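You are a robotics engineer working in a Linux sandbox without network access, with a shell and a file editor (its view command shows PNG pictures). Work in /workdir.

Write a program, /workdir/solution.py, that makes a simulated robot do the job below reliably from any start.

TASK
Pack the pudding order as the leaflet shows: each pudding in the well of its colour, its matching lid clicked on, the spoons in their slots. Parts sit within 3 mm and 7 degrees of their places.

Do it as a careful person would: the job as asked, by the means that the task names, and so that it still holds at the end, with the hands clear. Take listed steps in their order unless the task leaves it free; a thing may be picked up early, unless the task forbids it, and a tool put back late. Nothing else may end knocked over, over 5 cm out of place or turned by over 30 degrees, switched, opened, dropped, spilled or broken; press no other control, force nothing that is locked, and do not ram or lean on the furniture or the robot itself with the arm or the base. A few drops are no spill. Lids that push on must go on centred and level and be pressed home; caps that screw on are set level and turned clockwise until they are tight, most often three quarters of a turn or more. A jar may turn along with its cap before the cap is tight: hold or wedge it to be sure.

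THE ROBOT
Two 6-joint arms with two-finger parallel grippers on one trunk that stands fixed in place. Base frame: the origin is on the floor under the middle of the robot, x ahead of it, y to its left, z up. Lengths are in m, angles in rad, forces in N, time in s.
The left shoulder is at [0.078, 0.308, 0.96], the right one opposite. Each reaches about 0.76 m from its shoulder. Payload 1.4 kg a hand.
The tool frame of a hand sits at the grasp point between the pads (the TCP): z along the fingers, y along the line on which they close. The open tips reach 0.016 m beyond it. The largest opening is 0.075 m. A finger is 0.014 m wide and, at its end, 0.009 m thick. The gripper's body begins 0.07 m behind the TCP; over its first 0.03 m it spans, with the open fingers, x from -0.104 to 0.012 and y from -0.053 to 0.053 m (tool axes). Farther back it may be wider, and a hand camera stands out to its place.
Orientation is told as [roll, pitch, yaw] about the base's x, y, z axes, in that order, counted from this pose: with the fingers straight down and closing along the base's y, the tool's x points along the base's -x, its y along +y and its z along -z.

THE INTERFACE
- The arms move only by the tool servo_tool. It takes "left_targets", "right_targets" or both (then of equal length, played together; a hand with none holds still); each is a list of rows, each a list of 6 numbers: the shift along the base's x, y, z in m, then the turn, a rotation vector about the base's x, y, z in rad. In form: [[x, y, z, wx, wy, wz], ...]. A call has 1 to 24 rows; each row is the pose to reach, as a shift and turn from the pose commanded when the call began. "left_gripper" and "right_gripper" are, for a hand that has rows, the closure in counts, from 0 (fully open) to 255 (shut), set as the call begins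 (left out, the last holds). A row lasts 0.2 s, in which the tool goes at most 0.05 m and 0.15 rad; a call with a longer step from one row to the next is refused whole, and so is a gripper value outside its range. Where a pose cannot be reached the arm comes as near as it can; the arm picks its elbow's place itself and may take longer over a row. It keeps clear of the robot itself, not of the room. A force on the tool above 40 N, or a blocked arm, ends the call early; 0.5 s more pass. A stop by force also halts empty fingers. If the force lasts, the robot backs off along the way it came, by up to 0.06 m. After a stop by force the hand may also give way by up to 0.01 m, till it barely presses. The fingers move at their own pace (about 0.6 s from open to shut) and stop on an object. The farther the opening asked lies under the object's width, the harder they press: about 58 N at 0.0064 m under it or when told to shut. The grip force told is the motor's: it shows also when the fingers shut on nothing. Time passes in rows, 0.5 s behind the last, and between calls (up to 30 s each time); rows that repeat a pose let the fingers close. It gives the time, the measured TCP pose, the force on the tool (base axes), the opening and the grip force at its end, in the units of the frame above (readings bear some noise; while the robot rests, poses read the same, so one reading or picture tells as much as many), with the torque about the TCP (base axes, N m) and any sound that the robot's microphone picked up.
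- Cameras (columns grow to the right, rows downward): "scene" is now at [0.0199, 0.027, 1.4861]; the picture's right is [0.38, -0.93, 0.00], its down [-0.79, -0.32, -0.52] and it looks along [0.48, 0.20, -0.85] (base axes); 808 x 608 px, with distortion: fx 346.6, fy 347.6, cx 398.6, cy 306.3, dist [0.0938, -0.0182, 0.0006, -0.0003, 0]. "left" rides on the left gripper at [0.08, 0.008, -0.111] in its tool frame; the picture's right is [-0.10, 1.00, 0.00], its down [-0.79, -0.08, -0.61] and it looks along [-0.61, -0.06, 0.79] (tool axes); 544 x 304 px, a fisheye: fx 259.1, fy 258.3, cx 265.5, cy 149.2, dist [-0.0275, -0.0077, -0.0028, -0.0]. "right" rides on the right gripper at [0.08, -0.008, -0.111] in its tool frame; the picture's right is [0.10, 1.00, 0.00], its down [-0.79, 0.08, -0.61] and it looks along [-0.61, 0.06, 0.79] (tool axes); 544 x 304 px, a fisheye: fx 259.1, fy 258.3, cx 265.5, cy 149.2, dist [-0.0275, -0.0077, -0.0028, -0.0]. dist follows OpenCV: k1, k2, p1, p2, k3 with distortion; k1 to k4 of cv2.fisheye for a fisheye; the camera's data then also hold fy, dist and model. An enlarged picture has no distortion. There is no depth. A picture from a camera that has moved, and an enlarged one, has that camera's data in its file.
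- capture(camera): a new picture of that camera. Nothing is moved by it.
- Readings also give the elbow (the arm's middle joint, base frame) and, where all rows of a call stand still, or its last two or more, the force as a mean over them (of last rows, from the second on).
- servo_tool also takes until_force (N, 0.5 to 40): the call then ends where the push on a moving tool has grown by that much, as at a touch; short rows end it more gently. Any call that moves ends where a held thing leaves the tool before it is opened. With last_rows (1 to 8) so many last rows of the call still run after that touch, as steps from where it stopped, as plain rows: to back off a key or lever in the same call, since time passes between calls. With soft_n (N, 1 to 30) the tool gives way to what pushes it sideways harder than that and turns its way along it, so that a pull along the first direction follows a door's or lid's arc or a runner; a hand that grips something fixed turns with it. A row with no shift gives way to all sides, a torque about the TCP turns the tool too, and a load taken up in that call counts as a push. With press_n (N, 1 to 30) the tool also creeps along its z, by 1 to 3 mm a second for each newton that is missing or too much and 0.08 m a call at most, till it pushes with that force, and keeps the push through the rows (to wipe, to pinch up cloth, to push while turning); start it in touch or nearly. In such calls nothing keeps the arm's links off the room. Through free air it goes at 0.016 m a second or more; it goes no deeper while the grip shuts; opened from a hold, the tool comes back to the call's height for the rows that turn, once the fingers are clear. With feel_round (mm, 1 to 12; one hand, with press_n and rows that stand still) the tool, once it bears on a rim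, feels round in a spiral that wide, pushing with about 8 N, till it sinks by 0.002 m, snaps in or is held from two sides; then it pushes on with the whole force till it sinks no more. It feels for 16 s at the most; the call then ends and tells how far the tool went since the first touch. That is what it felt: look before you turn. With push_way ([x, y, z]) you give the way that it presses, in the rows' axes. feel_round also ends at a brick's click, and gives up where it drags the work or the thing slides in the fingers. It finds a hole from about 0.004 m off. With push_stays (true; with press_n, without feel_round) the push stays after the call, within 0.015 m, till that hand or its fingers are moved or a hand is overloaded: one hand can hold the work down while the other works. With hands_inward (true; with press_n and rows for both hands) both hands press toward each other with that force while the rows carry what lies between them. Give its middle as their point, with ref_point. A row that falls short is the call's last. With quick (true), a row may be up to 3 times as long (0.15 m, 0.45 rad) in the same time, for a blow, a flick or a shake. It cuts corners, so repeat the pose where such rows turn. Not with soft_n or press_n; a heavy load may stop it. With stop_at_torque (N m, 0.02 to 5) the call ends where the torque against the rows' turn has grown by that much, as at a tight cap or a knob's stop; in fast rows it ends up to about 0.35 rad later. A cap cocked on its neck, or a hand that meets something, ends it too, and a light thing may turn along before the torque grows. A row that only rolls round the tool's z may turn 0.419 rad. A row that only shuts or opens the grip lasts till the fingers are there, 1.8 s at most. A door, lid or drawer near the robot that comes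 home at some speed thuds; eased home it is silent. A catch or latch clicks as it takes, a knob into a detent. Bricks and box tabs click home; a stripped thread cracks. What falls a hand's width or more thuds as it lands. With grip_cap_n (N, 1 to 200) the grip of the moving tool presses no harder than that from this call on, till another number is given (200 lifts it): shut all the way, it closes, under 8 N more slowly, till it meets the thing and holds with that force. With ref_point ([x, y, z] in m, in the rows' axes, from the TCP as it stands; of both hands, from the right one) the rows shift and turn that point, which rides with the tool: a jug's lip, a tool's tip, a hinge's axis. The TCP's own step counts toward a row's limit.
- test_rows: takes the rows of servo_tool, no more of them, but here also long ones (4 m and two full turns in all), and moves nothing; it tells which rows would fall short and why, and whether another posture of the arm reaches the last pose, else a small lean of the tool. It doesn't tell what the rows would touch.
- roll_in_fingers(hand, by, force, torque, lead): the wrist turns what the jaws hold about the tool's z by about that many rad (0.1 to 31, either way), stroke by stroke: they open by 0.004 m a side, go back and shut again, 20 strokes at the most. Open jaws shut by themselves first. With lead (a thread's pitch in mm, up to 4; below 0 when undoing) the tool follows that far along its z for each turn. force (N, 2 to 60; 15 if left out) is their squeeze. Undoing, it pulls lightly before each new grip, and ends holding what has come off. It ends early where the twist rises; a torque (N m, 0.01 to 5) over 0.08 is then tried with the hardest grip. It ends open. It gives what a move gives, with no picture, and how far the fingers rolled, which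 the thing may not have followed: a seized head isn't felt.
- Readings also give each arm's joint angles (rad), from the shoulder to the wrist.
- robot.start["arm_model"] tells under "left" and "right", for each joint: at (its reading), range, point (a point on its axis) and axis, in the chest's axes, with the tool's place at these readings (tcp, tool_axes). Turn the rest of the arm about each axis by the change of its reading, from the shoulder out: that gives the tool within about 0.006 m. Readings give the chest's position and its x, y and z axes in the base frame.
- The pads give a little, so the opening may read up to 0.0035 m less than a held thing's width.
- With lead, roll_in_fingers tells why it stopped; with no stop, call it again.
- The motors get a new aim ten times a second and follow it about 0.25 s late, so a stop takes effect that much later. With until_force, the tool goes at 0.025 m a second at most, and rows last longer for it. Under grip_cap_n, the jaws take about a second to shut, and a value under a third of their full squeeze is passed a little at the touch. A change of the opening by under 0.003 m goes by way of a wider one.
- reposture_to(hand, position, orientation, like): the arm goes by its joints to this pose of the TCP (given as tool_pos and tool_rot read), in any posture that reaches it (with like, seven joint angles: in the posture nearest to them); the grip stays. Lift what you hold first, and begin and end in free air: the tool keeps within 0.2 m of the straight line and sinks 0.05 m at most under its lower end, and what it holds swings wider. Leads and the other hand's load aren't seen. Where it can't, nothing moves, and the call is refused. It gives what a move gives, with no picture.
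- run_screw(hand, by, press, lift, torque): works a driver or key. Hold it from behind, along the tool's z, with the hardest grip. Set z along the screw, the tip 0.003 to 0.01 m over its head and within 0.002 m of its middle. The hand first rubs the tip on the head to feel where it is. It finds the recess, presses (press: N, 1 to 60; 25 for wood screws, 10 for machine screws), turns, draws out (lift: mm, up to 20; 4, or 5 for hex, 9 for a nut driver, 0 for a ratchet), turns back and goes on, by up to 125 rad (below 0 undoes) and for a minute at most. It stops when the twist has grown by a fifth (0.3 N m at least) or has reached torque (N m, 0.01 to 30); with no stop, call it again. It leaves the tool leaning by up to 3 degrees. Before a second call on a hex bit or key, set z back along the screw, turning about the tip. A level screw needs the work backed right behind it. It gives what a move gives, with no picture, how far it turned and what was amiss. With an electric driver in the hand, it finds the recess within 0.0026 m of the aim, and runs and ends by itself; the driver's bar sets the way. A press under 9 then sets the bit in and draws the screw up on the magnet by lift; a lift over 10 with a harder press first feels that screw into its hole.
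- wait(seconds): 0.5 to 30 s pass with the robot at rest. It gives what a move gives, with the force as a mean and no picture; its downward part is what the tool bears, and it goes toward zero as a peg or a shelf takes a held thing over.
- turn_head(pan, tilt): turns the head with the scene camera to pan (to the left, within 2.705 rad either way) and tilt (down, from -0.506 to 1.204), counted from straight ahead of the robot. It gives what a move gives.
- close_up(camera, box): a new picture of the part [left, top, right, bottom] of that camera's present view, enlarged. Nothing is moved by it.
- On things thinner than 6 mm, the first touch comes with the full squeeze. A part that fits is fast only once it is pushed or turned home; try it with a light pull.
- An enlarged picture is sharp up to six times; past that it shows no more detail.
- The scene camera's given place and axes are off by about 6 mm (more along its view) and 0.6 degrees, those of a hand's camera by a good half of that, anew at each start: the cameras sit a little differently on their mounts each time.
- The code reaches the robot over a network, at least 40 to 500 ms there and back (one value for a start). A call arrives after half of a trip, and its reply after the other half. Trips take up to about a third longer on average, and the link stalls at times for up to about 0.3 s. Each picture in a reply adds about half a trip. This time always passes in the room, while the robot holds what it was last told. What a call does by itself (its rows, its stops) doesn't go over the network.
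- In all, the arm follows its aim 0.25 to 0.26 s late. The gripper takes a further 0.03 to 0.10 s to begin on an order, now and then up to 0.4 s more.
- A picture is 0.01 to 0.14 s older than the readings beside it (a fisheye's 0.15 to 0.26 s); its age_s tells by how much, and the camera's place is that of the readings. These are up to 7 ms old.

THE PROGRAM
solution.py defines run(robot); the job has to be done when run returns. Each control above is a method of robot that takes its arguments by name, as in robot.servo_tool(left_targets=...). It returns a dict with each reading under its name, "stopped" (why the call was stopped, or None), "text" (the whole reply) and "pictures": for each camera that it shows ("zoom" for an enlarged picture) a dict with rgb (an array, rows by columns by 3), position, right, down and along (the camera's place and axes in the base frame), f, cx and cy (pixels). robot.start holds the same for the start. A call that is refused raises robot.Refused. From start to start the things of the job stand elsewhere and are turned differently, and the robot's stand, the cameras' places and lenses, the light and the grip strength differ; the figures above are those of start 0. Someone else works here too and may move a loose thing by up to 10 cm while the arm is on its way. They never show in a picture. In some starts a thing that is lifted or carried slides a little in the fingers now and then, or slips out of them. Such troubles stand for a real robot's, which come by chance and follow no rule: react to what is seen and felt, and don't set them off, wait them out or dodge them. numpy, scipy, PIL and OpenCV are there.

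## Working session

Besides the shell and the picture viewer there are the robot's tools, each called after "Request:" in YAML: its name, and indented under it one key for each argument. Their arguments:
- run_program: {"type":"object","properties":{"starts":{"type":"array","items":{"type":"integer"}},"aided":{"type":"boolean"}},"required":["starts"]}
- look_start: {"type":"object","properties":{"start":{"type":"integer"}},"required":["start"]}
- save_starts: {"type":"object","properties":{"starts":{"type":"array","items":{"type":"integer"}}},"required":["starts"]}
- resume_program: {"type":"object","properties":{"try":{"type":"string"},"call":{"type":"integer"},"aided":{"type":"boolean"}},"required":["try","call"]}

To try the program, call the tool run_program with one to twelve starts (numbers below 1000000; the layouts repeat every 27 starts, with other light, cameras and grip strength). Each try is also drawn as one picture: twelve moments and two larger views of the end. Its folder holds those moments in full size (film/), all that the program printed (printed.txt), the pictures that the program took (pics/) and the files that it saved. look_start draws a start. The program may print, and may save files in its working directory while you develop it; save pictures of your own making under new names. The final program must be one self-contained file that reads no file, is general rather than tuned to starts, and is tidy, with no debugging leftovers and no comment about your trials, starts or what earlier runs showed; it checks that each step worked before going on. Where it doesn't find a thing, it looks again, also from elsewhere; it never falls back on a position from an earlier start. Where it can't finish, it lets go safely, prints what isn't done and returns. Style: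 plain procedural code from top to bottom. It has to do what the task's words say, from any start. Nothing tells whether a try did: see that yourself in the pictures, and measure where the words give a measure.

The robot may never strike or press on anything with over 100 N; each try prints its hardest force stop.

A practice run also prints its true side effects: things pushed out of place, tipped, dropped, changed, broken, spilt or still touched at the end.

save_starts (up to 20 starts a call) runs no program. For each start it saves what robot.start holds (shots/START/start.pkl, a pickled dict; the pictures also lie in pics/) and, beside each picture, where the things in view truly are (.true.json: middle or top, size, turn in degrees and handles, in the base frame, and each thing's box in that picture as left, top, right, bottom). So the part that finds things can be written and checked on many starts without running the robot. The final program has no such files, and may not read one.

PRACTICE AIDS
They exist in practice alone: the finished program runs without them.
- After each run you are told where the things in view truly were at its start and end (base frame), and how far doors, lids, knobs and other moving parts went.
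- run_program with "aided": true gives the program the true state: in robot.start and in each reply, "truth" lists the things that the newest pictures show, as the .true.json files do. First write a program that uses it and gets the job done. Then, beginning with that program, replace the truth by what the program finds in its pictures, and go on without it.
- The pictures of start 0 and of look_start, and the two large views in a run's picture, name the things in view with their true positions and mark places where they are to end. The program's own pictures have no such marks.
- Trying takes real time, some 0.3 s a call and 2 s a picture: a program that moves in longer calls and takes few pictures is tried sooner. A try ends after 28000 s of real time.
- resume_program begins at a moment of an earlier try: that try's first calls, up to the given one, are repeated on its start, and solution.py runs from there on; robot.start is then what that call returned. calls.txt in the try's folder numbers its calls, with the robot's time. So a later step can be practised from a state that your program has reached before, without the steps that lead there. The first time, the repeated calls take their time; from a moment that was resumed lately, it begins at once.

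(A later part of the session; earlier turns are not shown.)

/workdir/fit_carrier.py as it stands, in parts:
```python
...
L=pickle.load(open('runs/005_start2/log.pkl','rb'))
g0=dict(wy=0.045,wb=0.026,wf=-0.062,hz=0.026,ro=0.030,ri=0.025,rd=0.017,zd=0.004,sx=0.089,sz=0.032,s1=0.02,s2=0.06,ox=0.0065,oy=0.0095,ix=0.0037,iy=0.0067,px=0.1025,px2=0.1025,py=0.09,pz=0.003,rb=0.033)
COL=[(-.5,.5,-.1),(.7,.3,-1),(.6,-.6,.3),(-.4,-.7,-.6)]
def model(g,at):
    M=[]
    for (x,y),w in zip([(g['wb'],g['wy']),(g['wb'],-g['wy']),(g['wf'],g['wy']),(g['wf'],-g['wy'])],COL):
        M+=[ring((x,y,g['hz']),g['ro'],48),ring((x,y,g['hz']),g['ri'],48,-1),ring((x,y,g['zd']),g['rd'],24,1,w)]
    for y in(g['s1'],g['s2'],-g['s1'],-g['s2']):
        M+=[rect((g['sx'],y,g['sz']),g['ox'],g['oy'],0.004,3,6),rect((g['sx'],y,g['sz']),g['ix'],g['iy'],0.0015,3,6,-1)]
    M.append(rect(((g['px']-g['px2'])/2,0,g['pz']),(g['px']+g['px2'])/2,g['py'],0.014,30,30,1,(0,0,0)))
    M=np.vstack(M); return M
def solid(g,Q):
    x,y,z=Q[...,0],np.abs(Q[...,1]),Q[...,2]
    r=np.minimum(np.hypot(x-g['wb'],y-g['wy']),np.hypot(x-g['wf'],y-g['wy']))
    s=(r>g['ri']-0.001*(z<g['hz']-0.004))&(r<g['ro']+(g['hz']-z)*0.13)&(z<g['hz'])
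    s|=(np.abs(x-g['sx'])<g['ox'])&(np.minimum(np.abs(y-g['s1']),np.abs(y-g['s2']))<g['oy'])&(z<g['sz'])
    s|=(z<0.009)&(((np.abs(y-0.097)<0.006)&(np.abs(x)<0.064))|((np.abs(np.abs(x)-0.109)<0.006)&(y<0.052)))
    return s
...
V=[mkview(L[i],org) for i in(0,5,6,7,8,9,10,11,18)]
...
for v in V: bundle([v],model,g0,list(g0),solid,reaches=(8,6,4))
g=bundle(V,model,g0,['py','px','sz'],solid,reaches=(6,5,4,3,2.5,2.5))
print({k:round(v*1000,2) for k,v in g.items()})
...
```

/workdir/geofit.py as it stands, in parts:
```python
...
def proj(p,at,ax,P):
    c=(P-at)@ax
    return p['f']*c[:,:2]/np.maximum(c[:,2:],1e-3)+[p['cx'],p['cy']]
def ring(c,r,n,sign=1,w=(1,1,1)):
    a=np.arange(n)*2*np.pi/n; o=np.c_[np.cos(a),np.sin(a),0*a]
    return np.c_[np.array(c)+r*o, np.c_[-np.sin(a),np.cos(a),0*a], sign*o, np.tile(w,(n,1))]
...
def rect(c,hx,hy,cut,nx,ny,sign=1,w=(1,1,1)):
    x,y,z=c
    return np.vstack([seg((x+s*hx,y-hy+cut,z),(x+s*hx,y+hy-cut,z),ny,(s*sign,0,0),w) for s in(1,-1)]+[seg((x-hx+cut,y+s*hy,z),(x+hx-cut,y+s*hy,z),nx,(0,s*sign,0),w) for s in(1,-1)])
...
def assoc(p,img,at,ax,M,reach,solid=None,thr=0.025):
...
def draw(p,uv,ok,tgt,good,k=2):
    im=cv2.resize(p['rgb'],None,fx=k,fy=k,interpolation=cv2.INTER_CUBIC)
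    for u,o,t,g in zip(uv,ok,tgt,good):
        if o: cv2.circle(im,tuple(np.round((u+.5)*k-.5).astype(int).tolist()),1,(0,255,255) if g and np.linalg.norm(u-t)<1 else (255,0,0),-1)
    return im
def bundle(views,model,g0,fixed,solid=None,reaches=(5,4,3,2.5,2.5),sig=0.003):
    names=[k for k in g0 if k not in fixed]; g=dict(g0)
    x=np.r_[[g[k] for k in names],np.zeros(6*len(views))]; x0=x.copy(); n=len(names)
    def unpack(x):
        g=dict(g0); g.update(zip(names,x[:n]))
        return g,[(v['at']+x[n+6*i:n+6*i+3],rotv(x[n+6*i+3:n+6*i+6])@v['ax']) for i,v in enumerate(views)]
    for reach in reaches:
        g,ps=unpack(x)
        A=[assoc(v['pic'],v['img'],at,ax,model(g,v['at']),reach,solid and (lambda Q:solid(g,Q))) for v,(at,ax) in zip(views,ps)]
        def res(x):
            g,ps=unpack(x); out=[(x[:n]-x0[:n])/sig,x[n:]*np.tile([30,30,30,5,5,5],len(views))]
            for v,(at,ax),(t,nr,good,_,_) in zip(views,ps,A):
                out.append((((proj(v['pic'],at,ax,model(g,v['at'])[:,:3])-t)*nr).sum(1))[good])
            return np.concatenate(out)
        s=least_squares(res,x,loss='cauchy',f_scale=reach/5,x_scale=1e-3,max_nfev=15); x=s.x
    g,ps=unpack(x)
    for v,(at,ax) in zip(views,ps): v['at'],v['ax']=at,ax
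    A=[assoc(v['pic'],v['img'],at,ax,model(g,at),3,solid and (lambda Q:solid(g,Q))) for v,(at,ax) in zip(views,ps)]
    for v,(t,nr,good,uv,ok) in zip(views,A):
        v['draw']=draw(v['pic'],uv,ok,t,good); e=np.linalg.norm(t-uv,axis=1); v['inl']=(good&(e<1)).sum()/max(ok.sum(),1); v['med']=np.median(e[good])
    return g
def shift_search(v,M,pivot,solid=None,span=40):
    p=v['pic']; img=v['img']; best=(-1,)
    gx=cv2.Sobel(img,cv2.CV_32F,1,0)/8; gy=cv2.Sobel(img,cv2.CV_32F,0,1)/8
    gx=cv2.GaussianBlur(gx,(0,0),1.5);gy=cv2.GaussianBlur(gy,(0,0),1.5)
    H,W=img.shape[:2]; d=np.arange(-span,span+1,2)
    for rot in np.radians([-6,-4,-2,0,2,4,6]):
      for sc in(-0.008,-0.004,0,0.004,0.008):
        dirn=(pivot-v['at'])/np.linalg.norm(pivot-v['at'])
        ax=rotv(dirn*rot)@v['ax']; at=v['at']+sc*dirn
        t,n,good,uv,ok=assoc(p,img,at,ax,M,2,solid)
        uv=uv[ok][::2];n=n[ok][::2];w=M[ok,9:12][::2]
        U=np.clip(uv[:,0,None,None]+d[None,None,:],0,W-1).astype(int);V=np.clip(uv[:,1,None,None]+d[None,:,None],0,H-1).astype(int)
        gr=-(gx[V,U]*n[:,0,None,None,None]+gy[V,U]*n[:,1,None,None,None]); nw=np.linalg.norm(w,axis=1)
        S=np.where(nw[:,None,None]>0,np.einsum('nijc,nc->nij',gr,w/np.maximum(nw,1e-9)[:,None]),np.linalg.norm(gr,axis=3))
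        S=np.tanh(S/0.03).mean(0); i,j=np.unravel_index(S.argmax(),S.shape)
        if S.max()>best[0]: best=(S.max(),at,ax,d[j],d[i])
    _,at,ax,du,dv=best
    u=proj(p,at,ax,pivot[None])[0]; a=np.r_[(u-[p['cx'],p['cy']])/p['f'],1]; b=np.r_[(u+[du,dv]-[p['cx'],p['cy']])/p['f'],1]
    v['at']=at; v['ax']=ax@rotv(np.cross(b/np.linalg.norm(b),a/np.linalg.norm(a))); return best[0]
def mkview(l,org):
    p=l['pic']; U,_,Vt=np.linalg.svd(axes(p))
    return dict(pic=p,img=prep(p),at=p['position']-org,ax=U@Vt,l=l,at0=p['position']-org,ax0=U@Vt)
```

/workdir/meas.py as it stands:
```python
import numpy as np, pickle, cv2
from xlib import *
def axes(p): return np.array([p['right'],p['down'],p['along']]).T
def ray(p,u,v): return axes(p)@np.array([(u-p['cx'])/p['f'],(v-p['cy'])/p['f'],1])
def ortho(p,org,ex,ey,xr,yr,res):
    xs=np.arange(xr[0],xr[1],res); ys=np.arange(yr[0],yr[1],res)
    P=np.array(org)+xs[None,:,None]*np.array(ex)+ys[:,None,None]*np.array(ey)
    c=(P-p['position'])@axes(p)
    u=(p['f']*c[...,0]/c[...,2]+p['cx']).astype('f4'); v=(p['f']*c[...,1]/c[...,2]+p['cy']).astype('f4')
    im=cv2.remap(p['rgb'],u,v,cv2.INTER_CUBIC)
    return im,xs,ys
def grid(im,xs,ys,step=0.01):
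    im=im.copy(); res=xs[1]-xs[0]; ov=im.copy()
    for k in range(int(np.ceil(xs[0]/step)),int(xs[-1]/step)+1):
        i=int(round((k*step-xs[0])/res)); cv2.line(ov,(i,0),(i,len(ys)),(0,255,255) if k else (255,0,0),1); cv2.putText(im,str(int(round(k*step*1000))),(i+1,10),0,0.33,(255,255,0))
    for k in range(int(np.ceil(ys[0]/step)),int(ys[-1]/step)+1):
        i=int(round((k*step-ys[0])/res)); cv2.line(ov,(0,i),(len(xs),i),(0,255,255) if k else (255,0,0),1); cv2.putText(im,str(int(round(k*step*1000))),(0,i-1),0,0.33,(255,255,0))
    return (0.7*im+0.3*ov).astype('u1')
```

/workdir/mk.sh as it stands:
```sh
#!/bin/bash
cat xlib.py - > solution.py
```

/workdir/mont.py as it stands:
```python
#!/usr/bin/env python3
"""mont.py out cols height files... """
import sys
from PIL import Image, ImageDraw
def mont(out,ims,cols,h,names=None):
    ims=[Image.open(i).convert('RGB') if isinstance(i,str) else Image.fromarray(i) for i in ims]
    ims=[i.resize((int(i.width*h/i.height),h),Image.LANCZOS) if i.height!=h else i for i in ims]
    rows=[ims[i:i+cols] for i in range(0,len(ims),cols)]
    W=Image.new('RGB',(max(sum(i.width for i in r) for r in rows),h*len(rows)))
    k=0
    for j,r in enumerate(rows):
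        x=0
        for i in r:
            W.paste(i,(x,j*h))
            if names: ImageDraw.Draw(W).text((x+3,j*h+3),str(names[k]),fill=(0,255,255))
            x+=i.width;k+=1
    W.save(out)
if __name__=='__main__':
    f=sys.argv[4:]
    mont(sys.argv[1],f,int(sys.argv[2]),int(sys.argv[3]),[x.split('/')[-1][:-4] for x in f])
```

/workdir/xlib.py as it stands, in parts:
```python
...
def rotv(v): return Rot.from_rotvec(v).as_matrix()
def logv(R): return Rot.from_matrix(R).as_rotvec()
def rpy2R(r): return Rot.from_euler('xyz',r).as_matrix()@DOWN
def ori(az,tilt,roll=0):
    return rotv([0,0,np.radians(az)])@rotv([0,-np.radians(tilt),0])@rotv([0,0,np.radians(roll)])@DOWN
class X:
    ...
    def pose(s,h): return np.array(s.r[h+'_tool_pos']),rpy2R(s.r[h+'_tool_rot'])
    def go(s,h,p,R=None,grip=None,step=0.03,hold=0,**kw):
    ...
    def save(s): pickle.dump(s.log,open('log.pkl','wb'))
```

View /workdir/tmp/a.png

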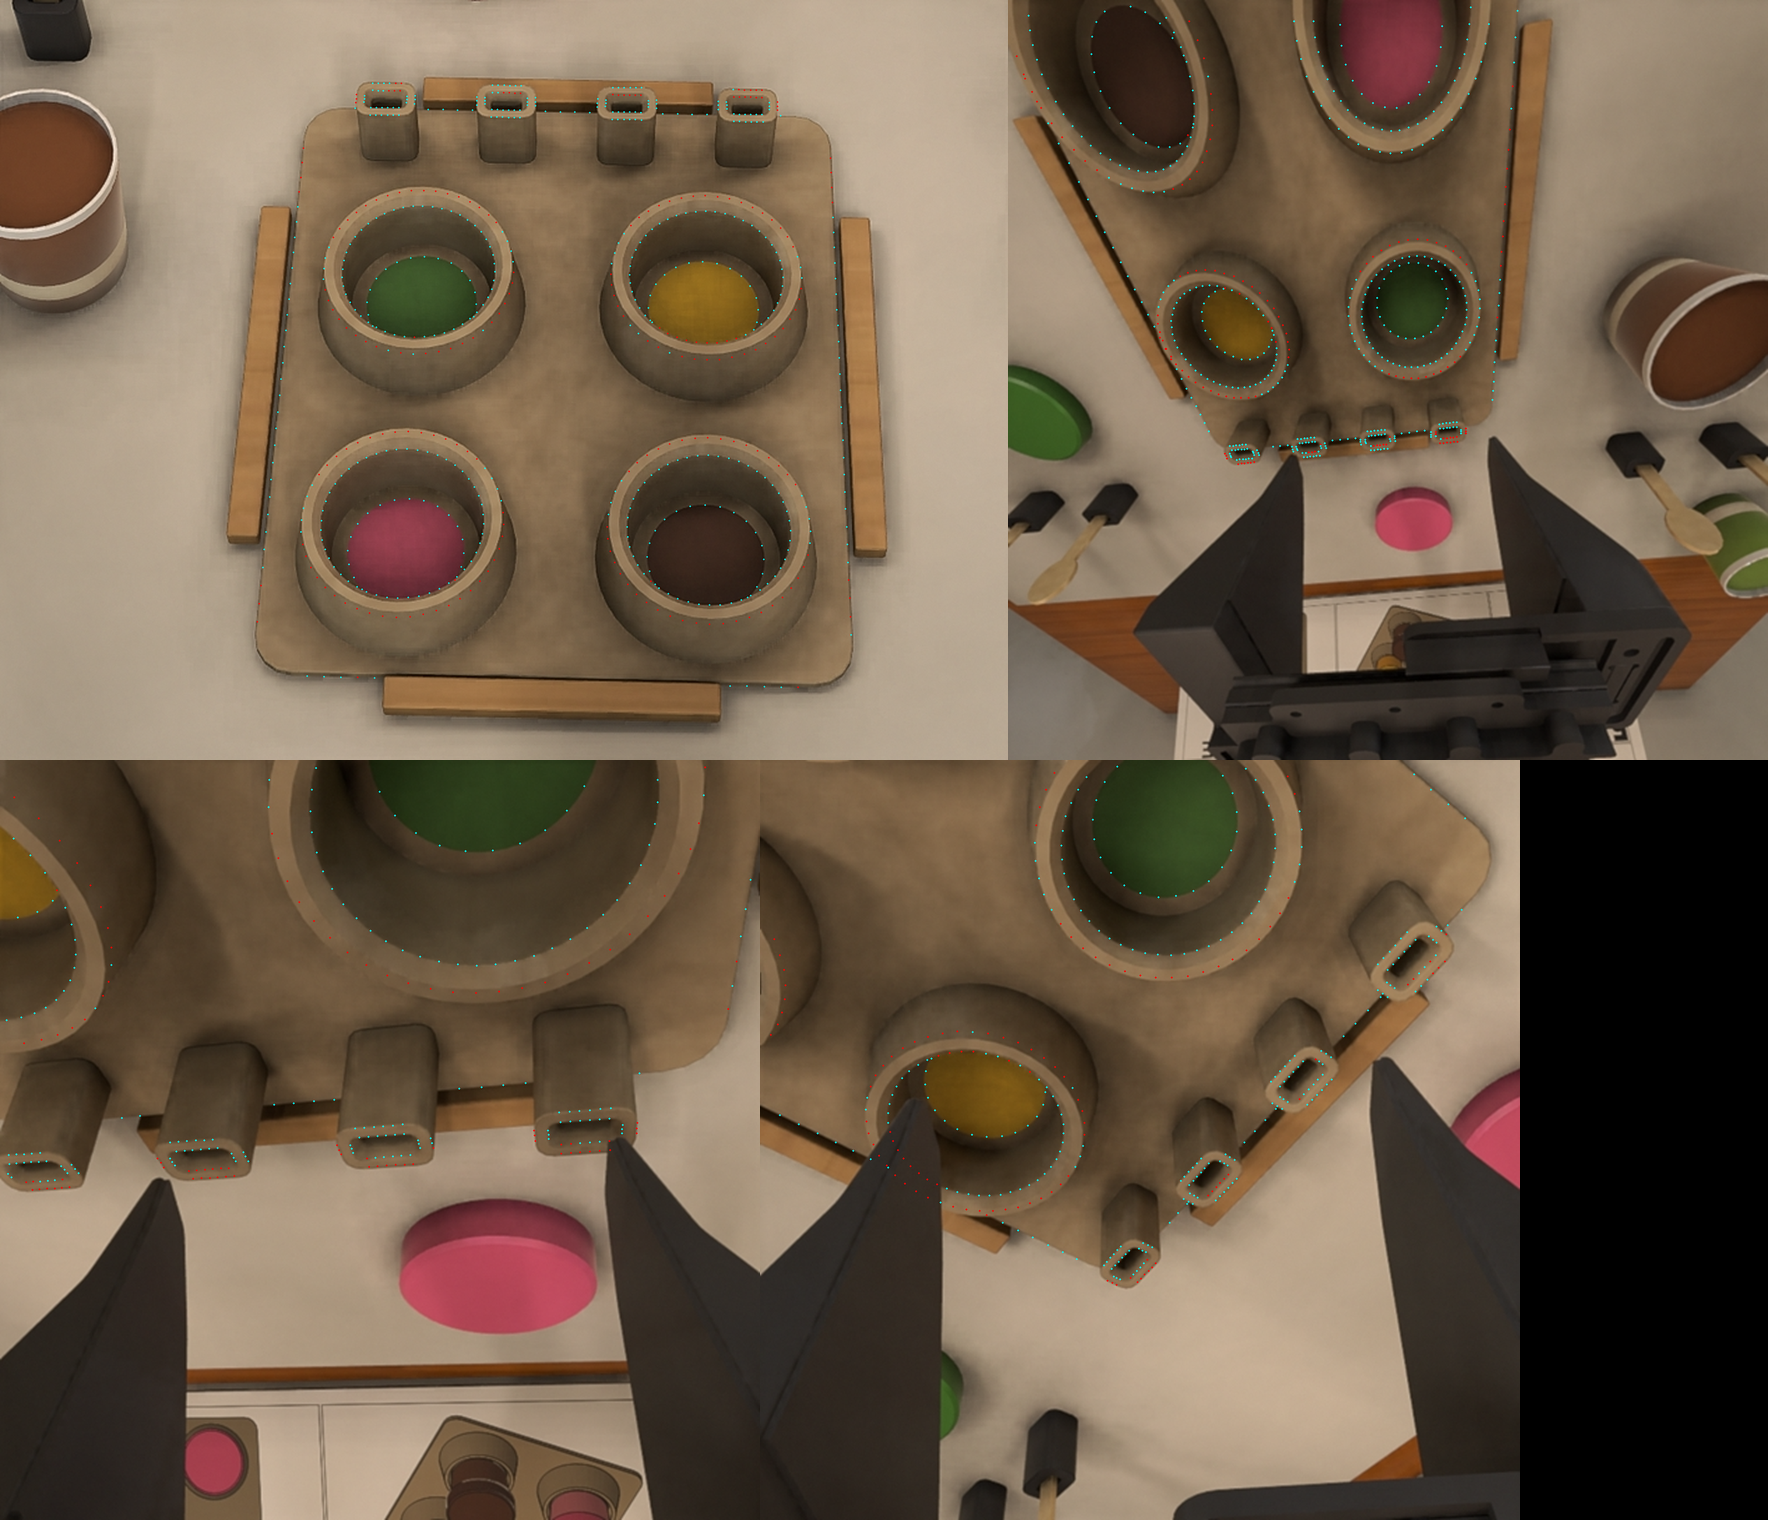

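```bash
cd /workdir; export OMP_NUM_THREADS=1 OPENBLAS_NUM_THREADS=1; python3 - <<'EOF'
s=open('geofit.py').read()
a=s.index('def bundle'); b=s.index('def shift_search')
s=s[:a]+'''def bundle(views,model,g0,fixed,solid=None,reaches=(5,4,3,2.5,2.5),sig=0.003,pw=(30,5)):
    names=[k for k in g0 if k not in fixed]; g=dict(g0); n=len(names); N=n+6*len(views)
    for reach in reaches:
        data=[]
        for v in views:
            M=model(g,v['at']); dP=[(model({**g,k:g[k]+1e-5},v['at'])[:,:3]-M[:,:3])/1e-5 for k in names]
            t,nr,good,_,_=assoc(v['pic'],v['img'],v['at'],v['ax'],M,reach,solid and (lambda Q:solid(g,Q)))
            data.append((M[good,:3],np.array(dP).reshape(n,len(M),3)[:,good],t[good],nr[good]))
        dg=np.zeros(n)
        for it in range(5):
            H=np.zeros((N,N)); b=np.zeros(N)
            H[:n,:n]+=np.eye(n)/sig**2; b[:n]-=(np.array([g[k]-g0[k] for k in names])+dg)/sig**2
            for i,(v,(P,dP,t,nr)) in enumerate(zip(views,data)):
                P=P+np.einsum('k,knc->nc',dg,dP); p=v['pic']; d=P-v['at']; c=d@v['ax']
                r=((proj(p,v['at'],v['ax'],P)-t)*nr).sum(1)
                G=(p['f']/c[:,2:]*np.c_[nr,-(nr*c[:,:2]).sum(1)/c[:,2]])@v['ax'].T
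                J=np.c_[np.einsum('knc,nc->nk',dP,G),-G,-np.cross(d,G)]
                w=1/(1+(r/(reach/5))**2); idx=np.r_[np.arange(n),n+6*i+np.arange(6)]
                H[np.ix_(idx,idx)]+=J.T@(J*w[:,None]); b[idx]-=J.T@(w*r)
                pr=np.repeat(pw,3)**2.; H[idx[n:],idx[n:]]+=pr; b[idx[n:]]-=pr*np.r_[v['at']-v['at0'],logv(v['ax']@v['ax0'].T)]
            x=np.linalg.solve(H,b); dg+=x[:n]
            for i,v in enumerate(views): v['at']=v['at']+x[n+6*i:n+6*i+3]; v['ax']=rotv(x[n+6*i+3:n+6*i+6])@v['ax']
        for k,d in zip(names,dg): g[k]+=d
    for v in views:
        t,nr,good,uv,ok=assoc(v['pic'],v['img'],v['at'],v['ax'],model(g,v['at']),3,solid and (lambda Q:solid(g,Q)))
        v['draw']=draw(v['pic'],uv,ok,t,good); e=np.linalg.norm(t-uv,axis=1); v['inl']=(good&(e<1)).sum()/max(ok.sum(),1); v['med']=np.median(e[good])
    return g
def report(V,org):
  for v in V:
    l=v['l']; out=''
    if l['cam']!='scene':
        h=l['cam']; p=np.array(l['r'][h+'_tool_pos'])-org; R=rpy2R(l['r'][h+'_tool_rot']); D=v['ax']@v['ax0'].T
        out=(np.round((v['at']+D@(p-v['at0'])-p)*1000,1),np.round(np.degrees(logv(D)),2),np.round(np.degrees(R.T@logv(D)),2))
    else: out=(np.round((v['at']-v['at0'])*1000,1),np.round(np.degrees(logv(v['ax']@v['ax0'].T)),2))
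    print(l['cam'],round(v['inl'],2),round(v['med'],2),*out)
'''+s[b:]
s=s.replace("for rot in np.radians([-6,-4,-2,0,2,4,6]):","for rot in np.radians([-3,0,3]):").replace("for sc in(-0.008,-0.004,0,0.004,0.008):","for sc in(-0.005,0,0.005):").replace("uv=uv[ok][::2];n=n[ok][::2];w=M[ok,9:12][::2]","k=max(1,ok.sum()//150);uv=uv[ok][::k];n=n[ok][::k];w=M[ok,9:12][::k]")
open('geofit.py','w').write(s)
s=open('fit_carrier.py').read()
s=s.replace("g0=dict(wy=0.045,wb=0.026,wf=-0.062,hz=0.026,ro=0.030,ri=0.025,rd=0.017,","g0=dict(wy=0.046,wb=0.0255,wf=-0.0625,hz=0.0275,hi=0.025,ro=0.030,ri=0.0245,rd=0.018,iz=0.031,").replace("ring((x,y,g['hz']),g['ri'],48,-1)","ring((x,y,g['hi']),g['ri'],48,-1)").replace("rect((g['sx'],y,g['sz']),g['ix']","rect((g['sx'],y,g['iz']),g['ix']").replace("sx=0.089","sx=0.088")
s=s.replace("s=(r>g['ri']-0.001*(z<g['hz']-0.004))&","s=(r>g['ri']+np.maximum(0,z-g['hi']))&")
s=s[:s.index("g=bundle(V")]+'''g=bundle(V,model,g0,['wy','sz','wb'],solid,reaches=(6,5,4,3,2.5,2.5,2.5))
print({k:round(float(v)*1000,2) for k,v in g.items()}); report(V,org)
mont('tmp/a.png',[V[i]['draw'] for i in(4,7)],2,800)
pickle.dump(V,open('tmp/V.pkl','wb'))
'''
open('fit_carrier.py','w').write(s)
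EOF
time python3 fit_carrier.py
```

```text
0.925762883055483
0.6752440755331591
0.7074534475867129
0.5822665142911644
0.4219817544774045
0.7898471434659329
0.8322397281211397
0.7866587291576089
0.7729802235521631
{'wy': 46.0, 'wb': 25.5, 'wf': -62.49, 'hz': 28.44, 'hi': 25.43, 'ro': 29.99, 'ri': 24.45, 'rd': 17.86, 'iz': 32.47, 'zd': 4.73, 'sx': 87.37, 'sz': 32.0, 's1': 20.02, 's2': 60.04, 'ox': 6.33, 'oy': 9.68, 'ix': 3.62, 'iy': 7.04, 'px': 102.4, 'px2': 101.74, 'py': 89.5, 'pz': 4.76, 'rb': 33.0}
scene 0.94 0.15 [  3.7  -2.9 -12.4] [0.34 0.25 0.3 ]
left 0.9 0.14 [-3.2  6.   0.9] [ 1.67  0.36 -0.25] [-1.64  0.41  0.39]
left 0.92 0.11 [-3.5  5.8  0.8] [ 1.74  0.31 -0.22] [-1.71  0.35  0.37]
left 0.82 0.14 [-1.8  5.5 -0.2] [ 1.7   0.49 -0.1 ] [-1.51  0.67  0.63]
left 0.88 0.18 [-2.2  5.4 -0.2] [ 1.82  0.3  -0.02] [-1.66  0.49  0.64]
left 0.88 0.16 [0.2 4.3 2. ] [ 1.6   0.24 -0.24] [-1.43  0.75  0.26]
left 0.9 0.18 [0.8 5.3 2. ] [ 1.34  0.05 -0.18] [-0.83  1.05  0.21]
left 0.91 0.12 [0.6 5.3 1.6] [ 1.3   0.02 -0.2 ] [-0.82  1.    0.23]
right 0.9 0.17 [-4.5  3.6  4.1] [ 0.54 -2.16 -0.67] [ 0.91 -2.08  0.52]
real	0m18.398s
user	0m16.931s
sys	0m1.002s
```

View /workdir/tmp/a.png

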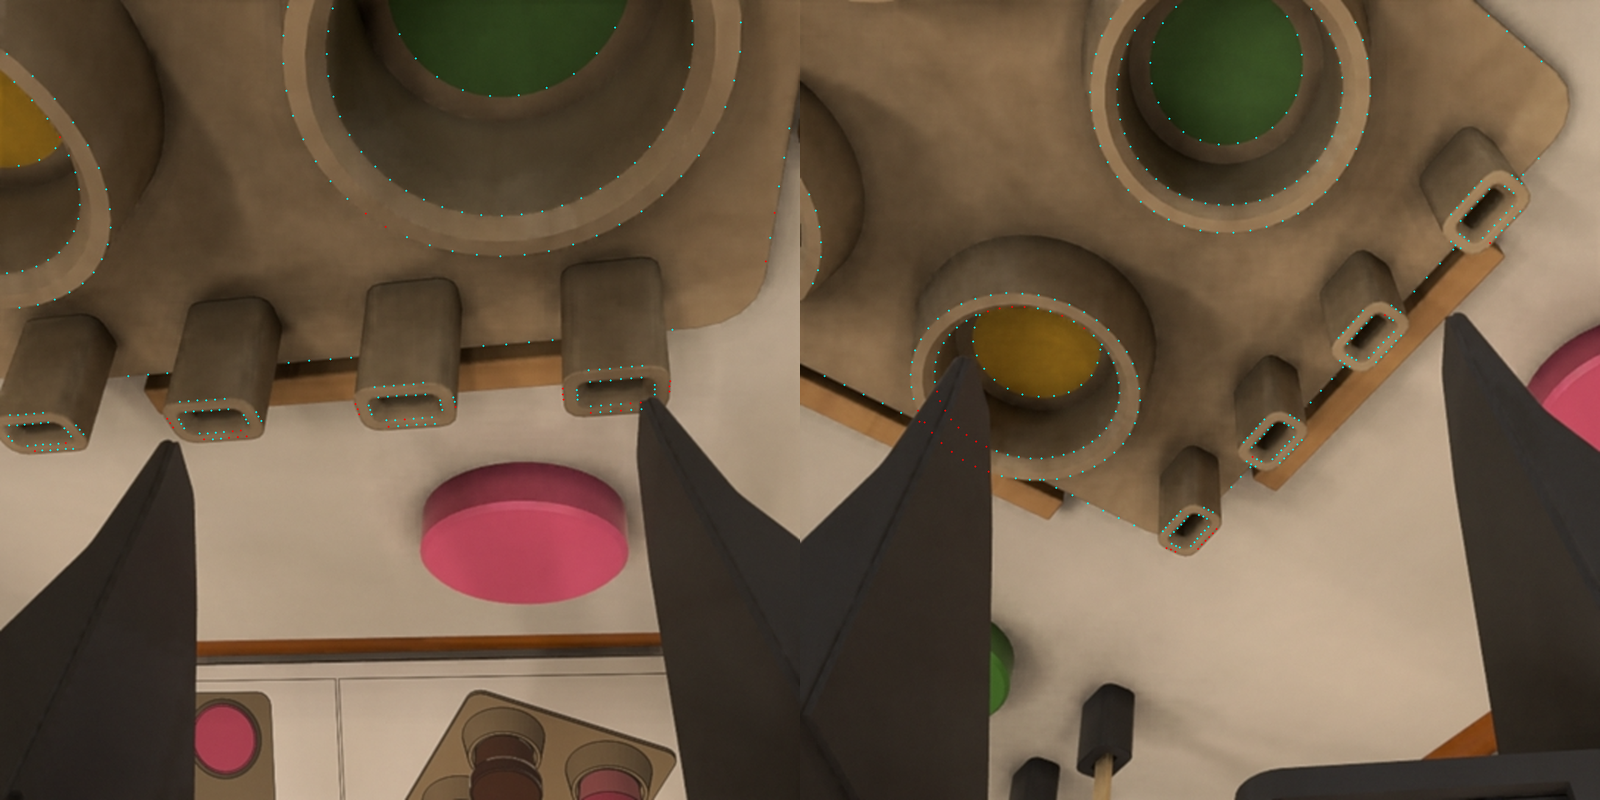

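```bash
cd /workdir; export OMP_NUM_THREADS=1 OPENBLAS_NUM_THREADS=1; cat > fit_parts.py <<'EOF'
from geofit import *
from meas import ortho, grid
from mont import mont
L=pickle.load(open('runs/005_start2/log.pkl','rb'))
def view(i,org):
    v=mkview(L[i],np.array(org)); h=L[i]['cam']
    dp,dw={'left':([-2,5.5,0.5],[1.7,0.4,-0.2]),'right':([-4.5,3.6,4.1],[0.54,-2.16,-0.67])}[h]
    p=np.array(L[i]['r'][h+'_tool_pos'])-org; D=rotv(np.radians(dw))
    v['at']=p+np.array(dp)/1000+D@(v['at']-p); v['ax']=D@v['ax']; return v
def pic(v): 
    p=dict(v['pic']); p['position']=v['at']; p['right'],p['down'],p['along']=v['ax'].T; return p
if __name__=='__main__':
    ims=[]
    for i,org,w,hh in((13,[0.5585,0.25,0.748],0.03,0.105),(14,[0.639,0.281,0.748],0.04,0.085),(16,[0.49,-0.181,0.748],0.04,0.04)):
        v=view(i,org); d=-v['at']*[1,1,0]; d/=np.linalg.norm(d)
        if i==13: d=np.array([1,0,0])
        im,xs,ys=ortho(pic(v),[0,0,0],np.cross(d,[0,0,1]),[0,0,-1],(-w,w),(-hh,0.125-hh),0.00015)
        ims.append(grid((255*(im/255.)**0.7).astype('u1'),xs,ys))
    mont('tmp/a.png',ims,3,834)
EOF
python3 fit_parts.py
```

```text
(no output)
```

View /workdir/tmp/a.png

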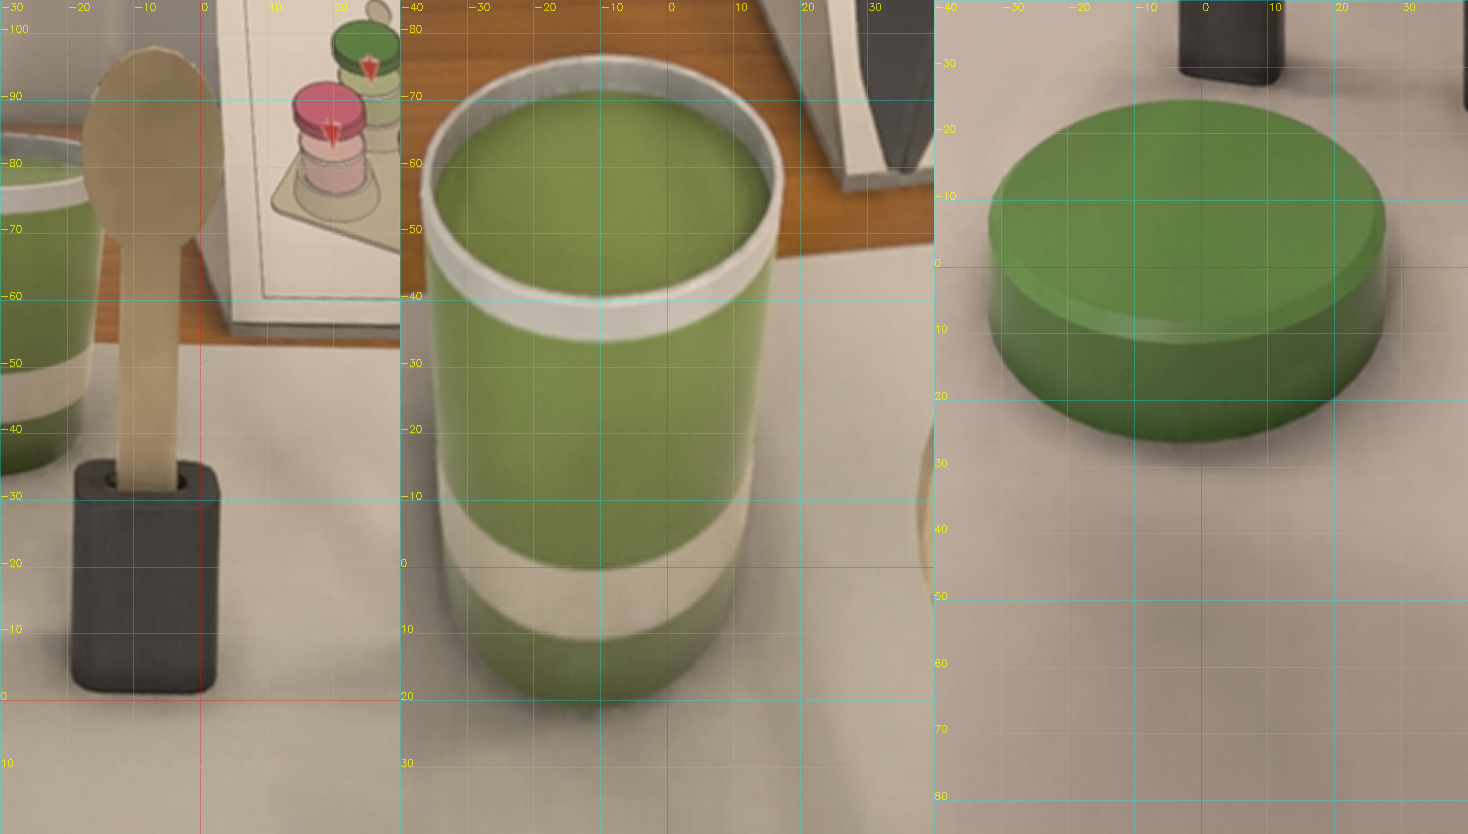

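```bash
cd /workdir; export OMP_NUM_THREADS=1 OPENBLAS_NUM_THREADS=1; cat > fit_parts2.py <<'EOF'
from fit_parts import *
def near(M,at,sgn=1):  # zero-out hidden samples by moving them away
    d=at-M[:,:3]; o=M[:,:3]*[1,1,0]; vis=sgn*(d*o).sum(1)/np.linalg.norm(d[:,:2],axis=1)/np.linalg.norm(o,axis=1)>0.15
    M=M.copy(); M[~vis,:3]+=[0,0,50]; return M
def sil(at,r0,z0,r1,z1,n,w=(0,0,0)):
    out=[]; D=np.hypot(*at[:2]); az=np.arctan2(at[1],at[0]); k=(r1-r0)/(z1-z0)
    a=np.arccos(np.clip((r0+k*(at[2]-z0))/D,-1,1))
    for s in(1,-1):
        o=np.array([np.cos(az+s*a),np.sin(az+s*a),0]); out.append(seg(r0*o+[0,0,z0],r1*o+[0,0,z1],n,o,w))
    return np.vstack(out)
Z=(0,0,0)
def cup(g,at):
    r=lambda z:g['r0']+(g['r1']-g['r0'])*z/0.056
    return np.vstack([near(ring((0,0,.06),g['rt'],60,1,Z),at,-1),near(ring((0,0,.06),g['ri'],60,1,Z),at),near(ring((0,0,g['zr']),g['rr'],60,1,Z),at),
      near(ring((0,0,g['zp']),g['rp'],60,1,Z),at,-1),near(ring((0,0,g['b1']),r(g['b1']),60,1,Z),at),near(ring((0,0,g['b0']),r(g['b0']),60,1,Z),at),near(ring((0,0,g['z0']),g['r0'],60,1,Z),at),sil(at,r(.02),.02,r(.052),.052,10)])
def lid(g,at):
    return np.vstack([near(ring((0,0,.014),g['rt'],60,1,Z),at,-1),near(ring((0,0,g['zc']),g['rc'],60,1,Z),at),near(ring((0,0,g['z0']),g['r0'],60,1,Z),at),sil(at,g['r0'],0.001,g['rc'],0.011,4)])
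def spoon(g,at):
    a=np.linspace(-0.9,np.pi+0.9,50); o=np.c_[0*a,np.cos(a)/g['by'],np.sin(a)/g['bz']]; P=np.c_[0*a,g['by']*np.cos(a),0.095-g['bz']+g['bz']*np.sin(a)]
    T=np.c_[0*a,-g['by']*np.sin(a),g['bz']*np.cos(a)]; T/=np.linalg.norm(T,axis=1,keepdims=True); o/=np.linalg.norm(o,axis=1,keepdims=True)
    M=np.vstack([np.c_[P,T,o,0*P]]+[seg((0,s*g['hy'],0.033),(0,s*g['hy'],0.062),12,(0,s,0),Z) for s in(1,-1)])
    M[:,0]=np.where(((at-M[:,:3])*M[:,6:9]).sum(1)>0,1,-1)*0.0015
    S=np.vstack([seg((-g['sx'],-.006,0),(-g['sx'],.006,0),6,(-1,0,0),(-1,-1,-1))]+[seg((g['sx'],s*.005,g['sz']),(g['sx'],s*.008,g['sz']),2,(1,0,0),(-1,-1,-1)) for s in(1,-1)])
    out=[M,S]
    for s in(1,-1):
        sx=1 if s*at[1]>0.01 else -1; c=np.array([sx*(g['sx']-g['cr']),s*(g['sy']-g['cr']),0]); d=(c-at)*[1,1,0]; d/=np.linalg.norm(d); o=s*np.array([-d[1],d[0],0])
        out.append(seg(c+g['cr']*o+[0,0,.003],c+g['cr']*o+[0,0,.025],8,o,(-1,-1,-1)))
    return np.vstack(out)
ims=[]
for name,model,g0,fixed,vs in(
  ('cup',cup,dict(rt=.027,ri=.0258,zr=.056,rr=.027,zp=.056,rp=.0255,b1=.018,b0=.009,z0=0.0,r0=.0225,r1=.0265),['rt','z0'],[(14,[0.639,0.281,0.748]),(12,[0.639,0.281,0.748]),(13,[0.639,0.281,0.748]),(9,[0.472,0.177,0.748]),(5,[0.472,0.177,0.748])]),
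  ('lid',lid,dict(rt=.028,zc=.012,rc=.030,z0=0.,r0=.030),['rc'],[(15,[0.49,-0.181,0.748]),(16,[0.49,-0.181,0.748]),(17,[0.49,-0.181,0.748]),(6,[0.612,0.044,0.748]),(8,[0.612,0.044,0.748])]),
  ('spoon',spoon,dict(by=.011,bz=.016,hy=.0046,sx=.0075,sy=.0105,sz=.028,cr=0.003),['sz','cr'],[(13,[0.56,0.25,0.748]),(12,[0.56,0.25,0.748]),(12,[0.56,0.19,0.748]),(14,[0.56,0.25,0.748]),(17,[0.56,-0.17,0.748])])):
    V=[view(i,np.array(o)) for i,o in vs]
    for v in V:
        M=model(g0,v['at']); shift_search(v,M,np.array([0,0,0.03 if name!='lid' else 0.01]),None,span=60); bundle([v],model,g0,list(g0),reaches=(6,4),pw=(100,30))
    g=bundle(V,model,g0,fixed,reaches=(5,4,3,2.5,2.5,2.5),pw=(30,20))
    print(name,{k:round(float(v)*1000,2) for k,v in g.items()})
    for v,(i,o) in zip(V,vs):
        report([v],np.array(o)); u=(proj(v['pic'],v['at'],v['ax'],np.array([[0,0,0.04 if name!='lid' else 0.007]]))[0]*2).astype(int); s=int(2*v['pic']['f']*0.05/np.linalg.norm(v['at']))
        ims.append(cv2.getRectSubPix(v['draw'],(2*s,2*s),(float(u[0]),float(u[1]))))
mont('tmp/a.png',ims,5,330)
EOF
python3 fit_parts2.py
```

```text
cup {'rt': 27.0, 'ri': 25.4, 'zr': 56.5, 'rr': 27.23, 'zp': 55.98, 'rp': 26.04, 'b1': 19.65, 'b0': 9.88, 'z0': 0.0, 'r0': 21.42, 'r1': 25.63}
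left 0.56 0.5 [-11.2  -4.7  -4.2] [ 1.9  -3.03 -0.22] [-1.62 -3.03  1.  ]
left 0.55 0.39 [-1.5  1.4  3.5] [0.27 1.96 0.02] [-0.28  1.95 -0.05]
left 0.69 0.26 [ 8.3 -0.4 -8.7] [ 0.48  0.94 -0.03] [-0.34  0.95  0.3 ]
left 0.82 0.32 [-2.   2.4  5.1] [ 1.78 -0.31  0.03] [-1.78  0.29  0.02]
left 0.88 0.33 [-4.6  3.8  4.5] [ 1.56 -0.16  0.09] [-1.56 -0.13  0.06]
lid {'rt': 29.98, 'zc': 14.08, 'rc': 30.0, 'z0': 1.62, 'r0': 30.1}
right 0.93 0.1 [-3.   3.7  7.3] [ 0.13 -1.99  0.06] [ 0.38 -1.96 -0.05]
right 0.92 0.18 [-7.1  0.2 11. ] [ 0.29 -1.57  0.06] [ 0.08 -1.59 -0.11]
right 0.96 0.07 [-5.4  1.7 11.5] [ 0.32 -1.75  0.06] [ 0.11 -1.77 -0.1 ]
left 0.99 0.09 [-5.9  5.4  4.8] [1.58 0.7  0.06] [-1.56  0.73  0.06]
left 0.97 0.15 [-4.4  5.2  3.5] [1.69 1.23 0.08] [-1.54  1.38  0.34]
spoon {'by': 11.05, 'bz': 15.78, 'hy': 4.44, 'sx': 7.55, 'sy': 10.72, 'sz': 28.0, 'cr': 3.0}
left 0.9 0.24 [-7.9  1.9 -1.3] [ 0.49 -0.04 -2.94] [1.73 0.15 2.42]
left 0.99 0.19 [-5.2 -0.1  3.4] [0.84 0.67 0.92] [-1.1   0.62 -0.62]
left 0.97 0.1 [-7.1  3.   4.3] [ 0.4   0.25 -1.03] [-0.03  0.31  1.09]
left 0.97 0.14 [-6.7 -0.2  3.9] [-0.25  0.18 -1.43] [0.83 0.18 1.19]
right 0.99 0.12 [-12.2  -0.4   8. ] [ 0.67 -3.63  0.09] [ 0.24 -3.68 -0.17]
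```

View /workdir/tmp/a.png

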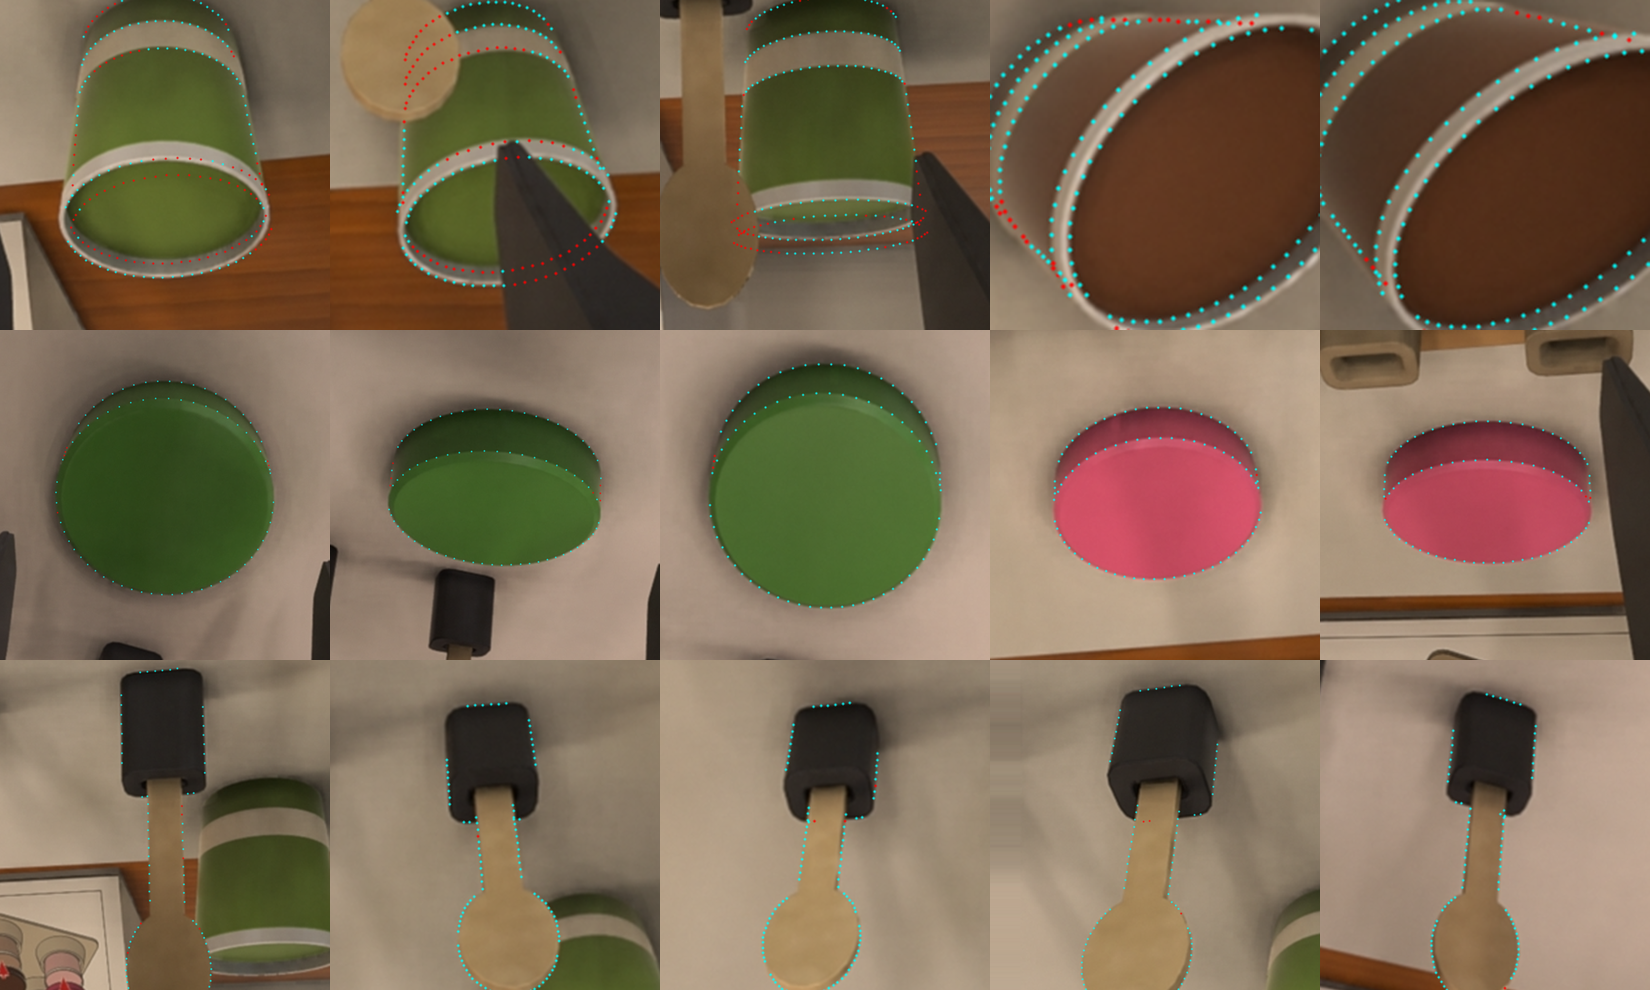

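```bash
cd /workdir; sed -i "s/^        print('go',h.*/        s.say('go',h,np.round(p,4),'err',np.round((p1-p)*1000,1),np.round(np.degrees(logv(R1@R.T)),1),'F',r[h+'_wrist_force'],'w',r[h+'_gripper_width'],r[h+'_finger_force'],r['stopped'],r['time'],[ (k,v) for k,v in r.items() if k not in s.robot.start and 'mean' not in k and 'allow' not in k])/" xlib.py; cat >> xlib.py <<'EOF'
    def say(s,*a):
        with open('say.txt','a') as f: print(*a,file=f)
    def rows(s,h,rows,tag='',**kw):
        rows=np.array(rows,float)
        if rows.shape[1]==3: rows=np.c_[rows,0*rows]
        r=s.robot.servo_tool(**{h+'_targets':rows.tolist()},**kw); s.r=r
        s.cum=getattr(s,'cum',np.zeros(3))+rows[-1,:3]
        p,R=s.pose(h); p0,R0=s.ref
        s.say(tag,'cmd',np.round(s.cum*1000,1),'act',np.round((p-p0)*1000,1),'off',np.round((p-p0-s.cum)*1000,1),np.round(np.degrees(logv(R@R0.T)),1),'F',r[h+'_wrist_force'],r['stopped'] or '',r['time'],[ (k,v) for k,v in r.items() if k not in s.robot.start and 'mean' not in k and 'allow' not in k] or '')
        return r
    def zero(s,h): s.ref=s.pose(h); s.cum=np.zeros(3)
EOF
./mk.sh <<'EOF'
def run(robot):
    x=X(robot); h='left'
    x.go(h,[0.42,0.36,0.87],ori(5,10),grip=255)
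    x.go(h,[0.42,0.36,0.84],ori(5,10)); x.zero(h)
    for k in range(3): x.rows(h,[[0,0,-0.005]],'dn')
    x.r=robot.wait(seconds=1); x.rows(h,[[0,0,0]],'zero')
    for d in ([1,0,0],[1,0,0],[1,0,0],[1,0,0],[-1,0,0],[-1,0,0],[-1,0,0],[-1,0,0],[0,1,0],[0,1,0],[0,1,0],[0,-1,0],[0,-1,0],[0,-1,0],[0,0,1],[0,0,1],[0,0,1],[0,0,-1],[0,0,-1],[0,0,-1]):
        x.rows(h,[np.array(d)/1000],'st')
    for v in ([1,1,1],[-1,1,-1],[1,-1,-1]):
        x.rows(h,[np.array(v)*0.01],'jump'); x.rows(h,[-np.array(v)*0.01],'back')
        x.rows(h,[np.array(v)*a/1000 for a in(3,-2.5,2,-1.5,1,-0.5,0)],'dither')
    x.rows(h,[[0,0,-0.004*i] for i in range(1,25)],'touch',until_force=4)
    x.rows(h,[[0,0,0]],'zero')
    x.rows(h,[[0,0,-0.002]],'push'); x.rows(h,[[0,0,-0.002]],'push');x.rows(h,[[0,0,-0.004]],'push')
    x.rows(h,[[0,0,0.02]],'up')
    x.rows(h,[[0,0,0]]*10,'press',press_n=10)
    x.rows(h,[[0,0,0]],'zero')
    x.rows(h,[[0,0,0.03]],'up')
    x.save()
EOF
```

```text
(no output)
```

Request:
run_program:
  starts: [0]

```text
start 0: the program ran to its end; ended at 65 s after 45 calls; force stops 0; side effects: none; picture: runs/006_start0/film.png
truly, at the start (base frame, m): matcha pudding middle [0.218, 0.398, 0.778], turned -42.0 degrees; mango pudding middle [0.431, 0.541, 0.778], turned 179.0 degrees; berry pudding middle [0.248, 0.527, 0.778], turned -15.0 degrees; cocoa pudding middle [0.523, 0.513, 0.778], turned -4.0 degrees; birch spoon middle [0.46, 0.45, 0.795], turned -90.0 degrees; birch spoon middle [0.46, 0.39, 0.795], turned -90.0 degrees; birch spoon middle [0.46, 0.03, 0.795], turned -90.0 degrees; birch spoon middle [0.46, -0.03, 0.795], turned -90.0 degrees; green pudding lid middle [0.539, 0.149, 0.755], turned -115.0 degrees; yellow pudding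 lid middle [0.533, -0.044, 0.755], turned -77.0 degrees; pink pudding lid middle [0.373, 0.061, 0.755], turned -130.0 degrees; brown pudding lid middle [0.33, -0.045, 0.755], turned -92.0 degrees; pulp carrier middle [0.33, 0.21, 0.764], turned -90.0 degrees; pudding board middle [0.385, 0.21, 0.758], turned -90.0 degrees
truly, at the end (base frame, m): matcha pudding middle [0.218, 0.398, 0.778], turned -42.0 degrees; mango pudding middle [0.431, 0.541, 0.778], turned 179.0 degrees; berry pudding middle [0.248, 0.527, 0.778], turned -15.0 degrees; cocoa pudding middle [0.523, 0.513, 0.778], turned -4.0 degrees; birch spoon middle [0.46, 0.45, 0.795], turned -90.0 degrees; birch spoon middle [0.46, 0.392, 0.796], turned -90.0 degrees; birch spoon middle [0.46, 0.03, 0.795], turned -90.0 degrees; birch spoon middle [0.46, -0.03, 0.795], turned -90.0 degrees; green pudding lid middle [0.539, 0.149, 0.755], turned -115.0 degrees; yellow pudding lid middle [0.533, -0.044, 0.755], turned -77.0 degrees; pink pudding lid middle [0.373, 0.061, 0.755], turned -130.0 degrees; brown pudding lid middle [0.33, -0.045, 0.755], turned -92.0 degrees; pudding board middle [0.385, 0.21, 0.758], turned -90.0 degrees; pulp carrier middle [0.33, 0.21, 0.764], turned -90.0 degrees; pudding order leaflet middle [0.735, 0.294, 0.873], turned -91.0 degrees; box board middle [0.72, 0.21, 0.584], turned -90.0 degrees
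```

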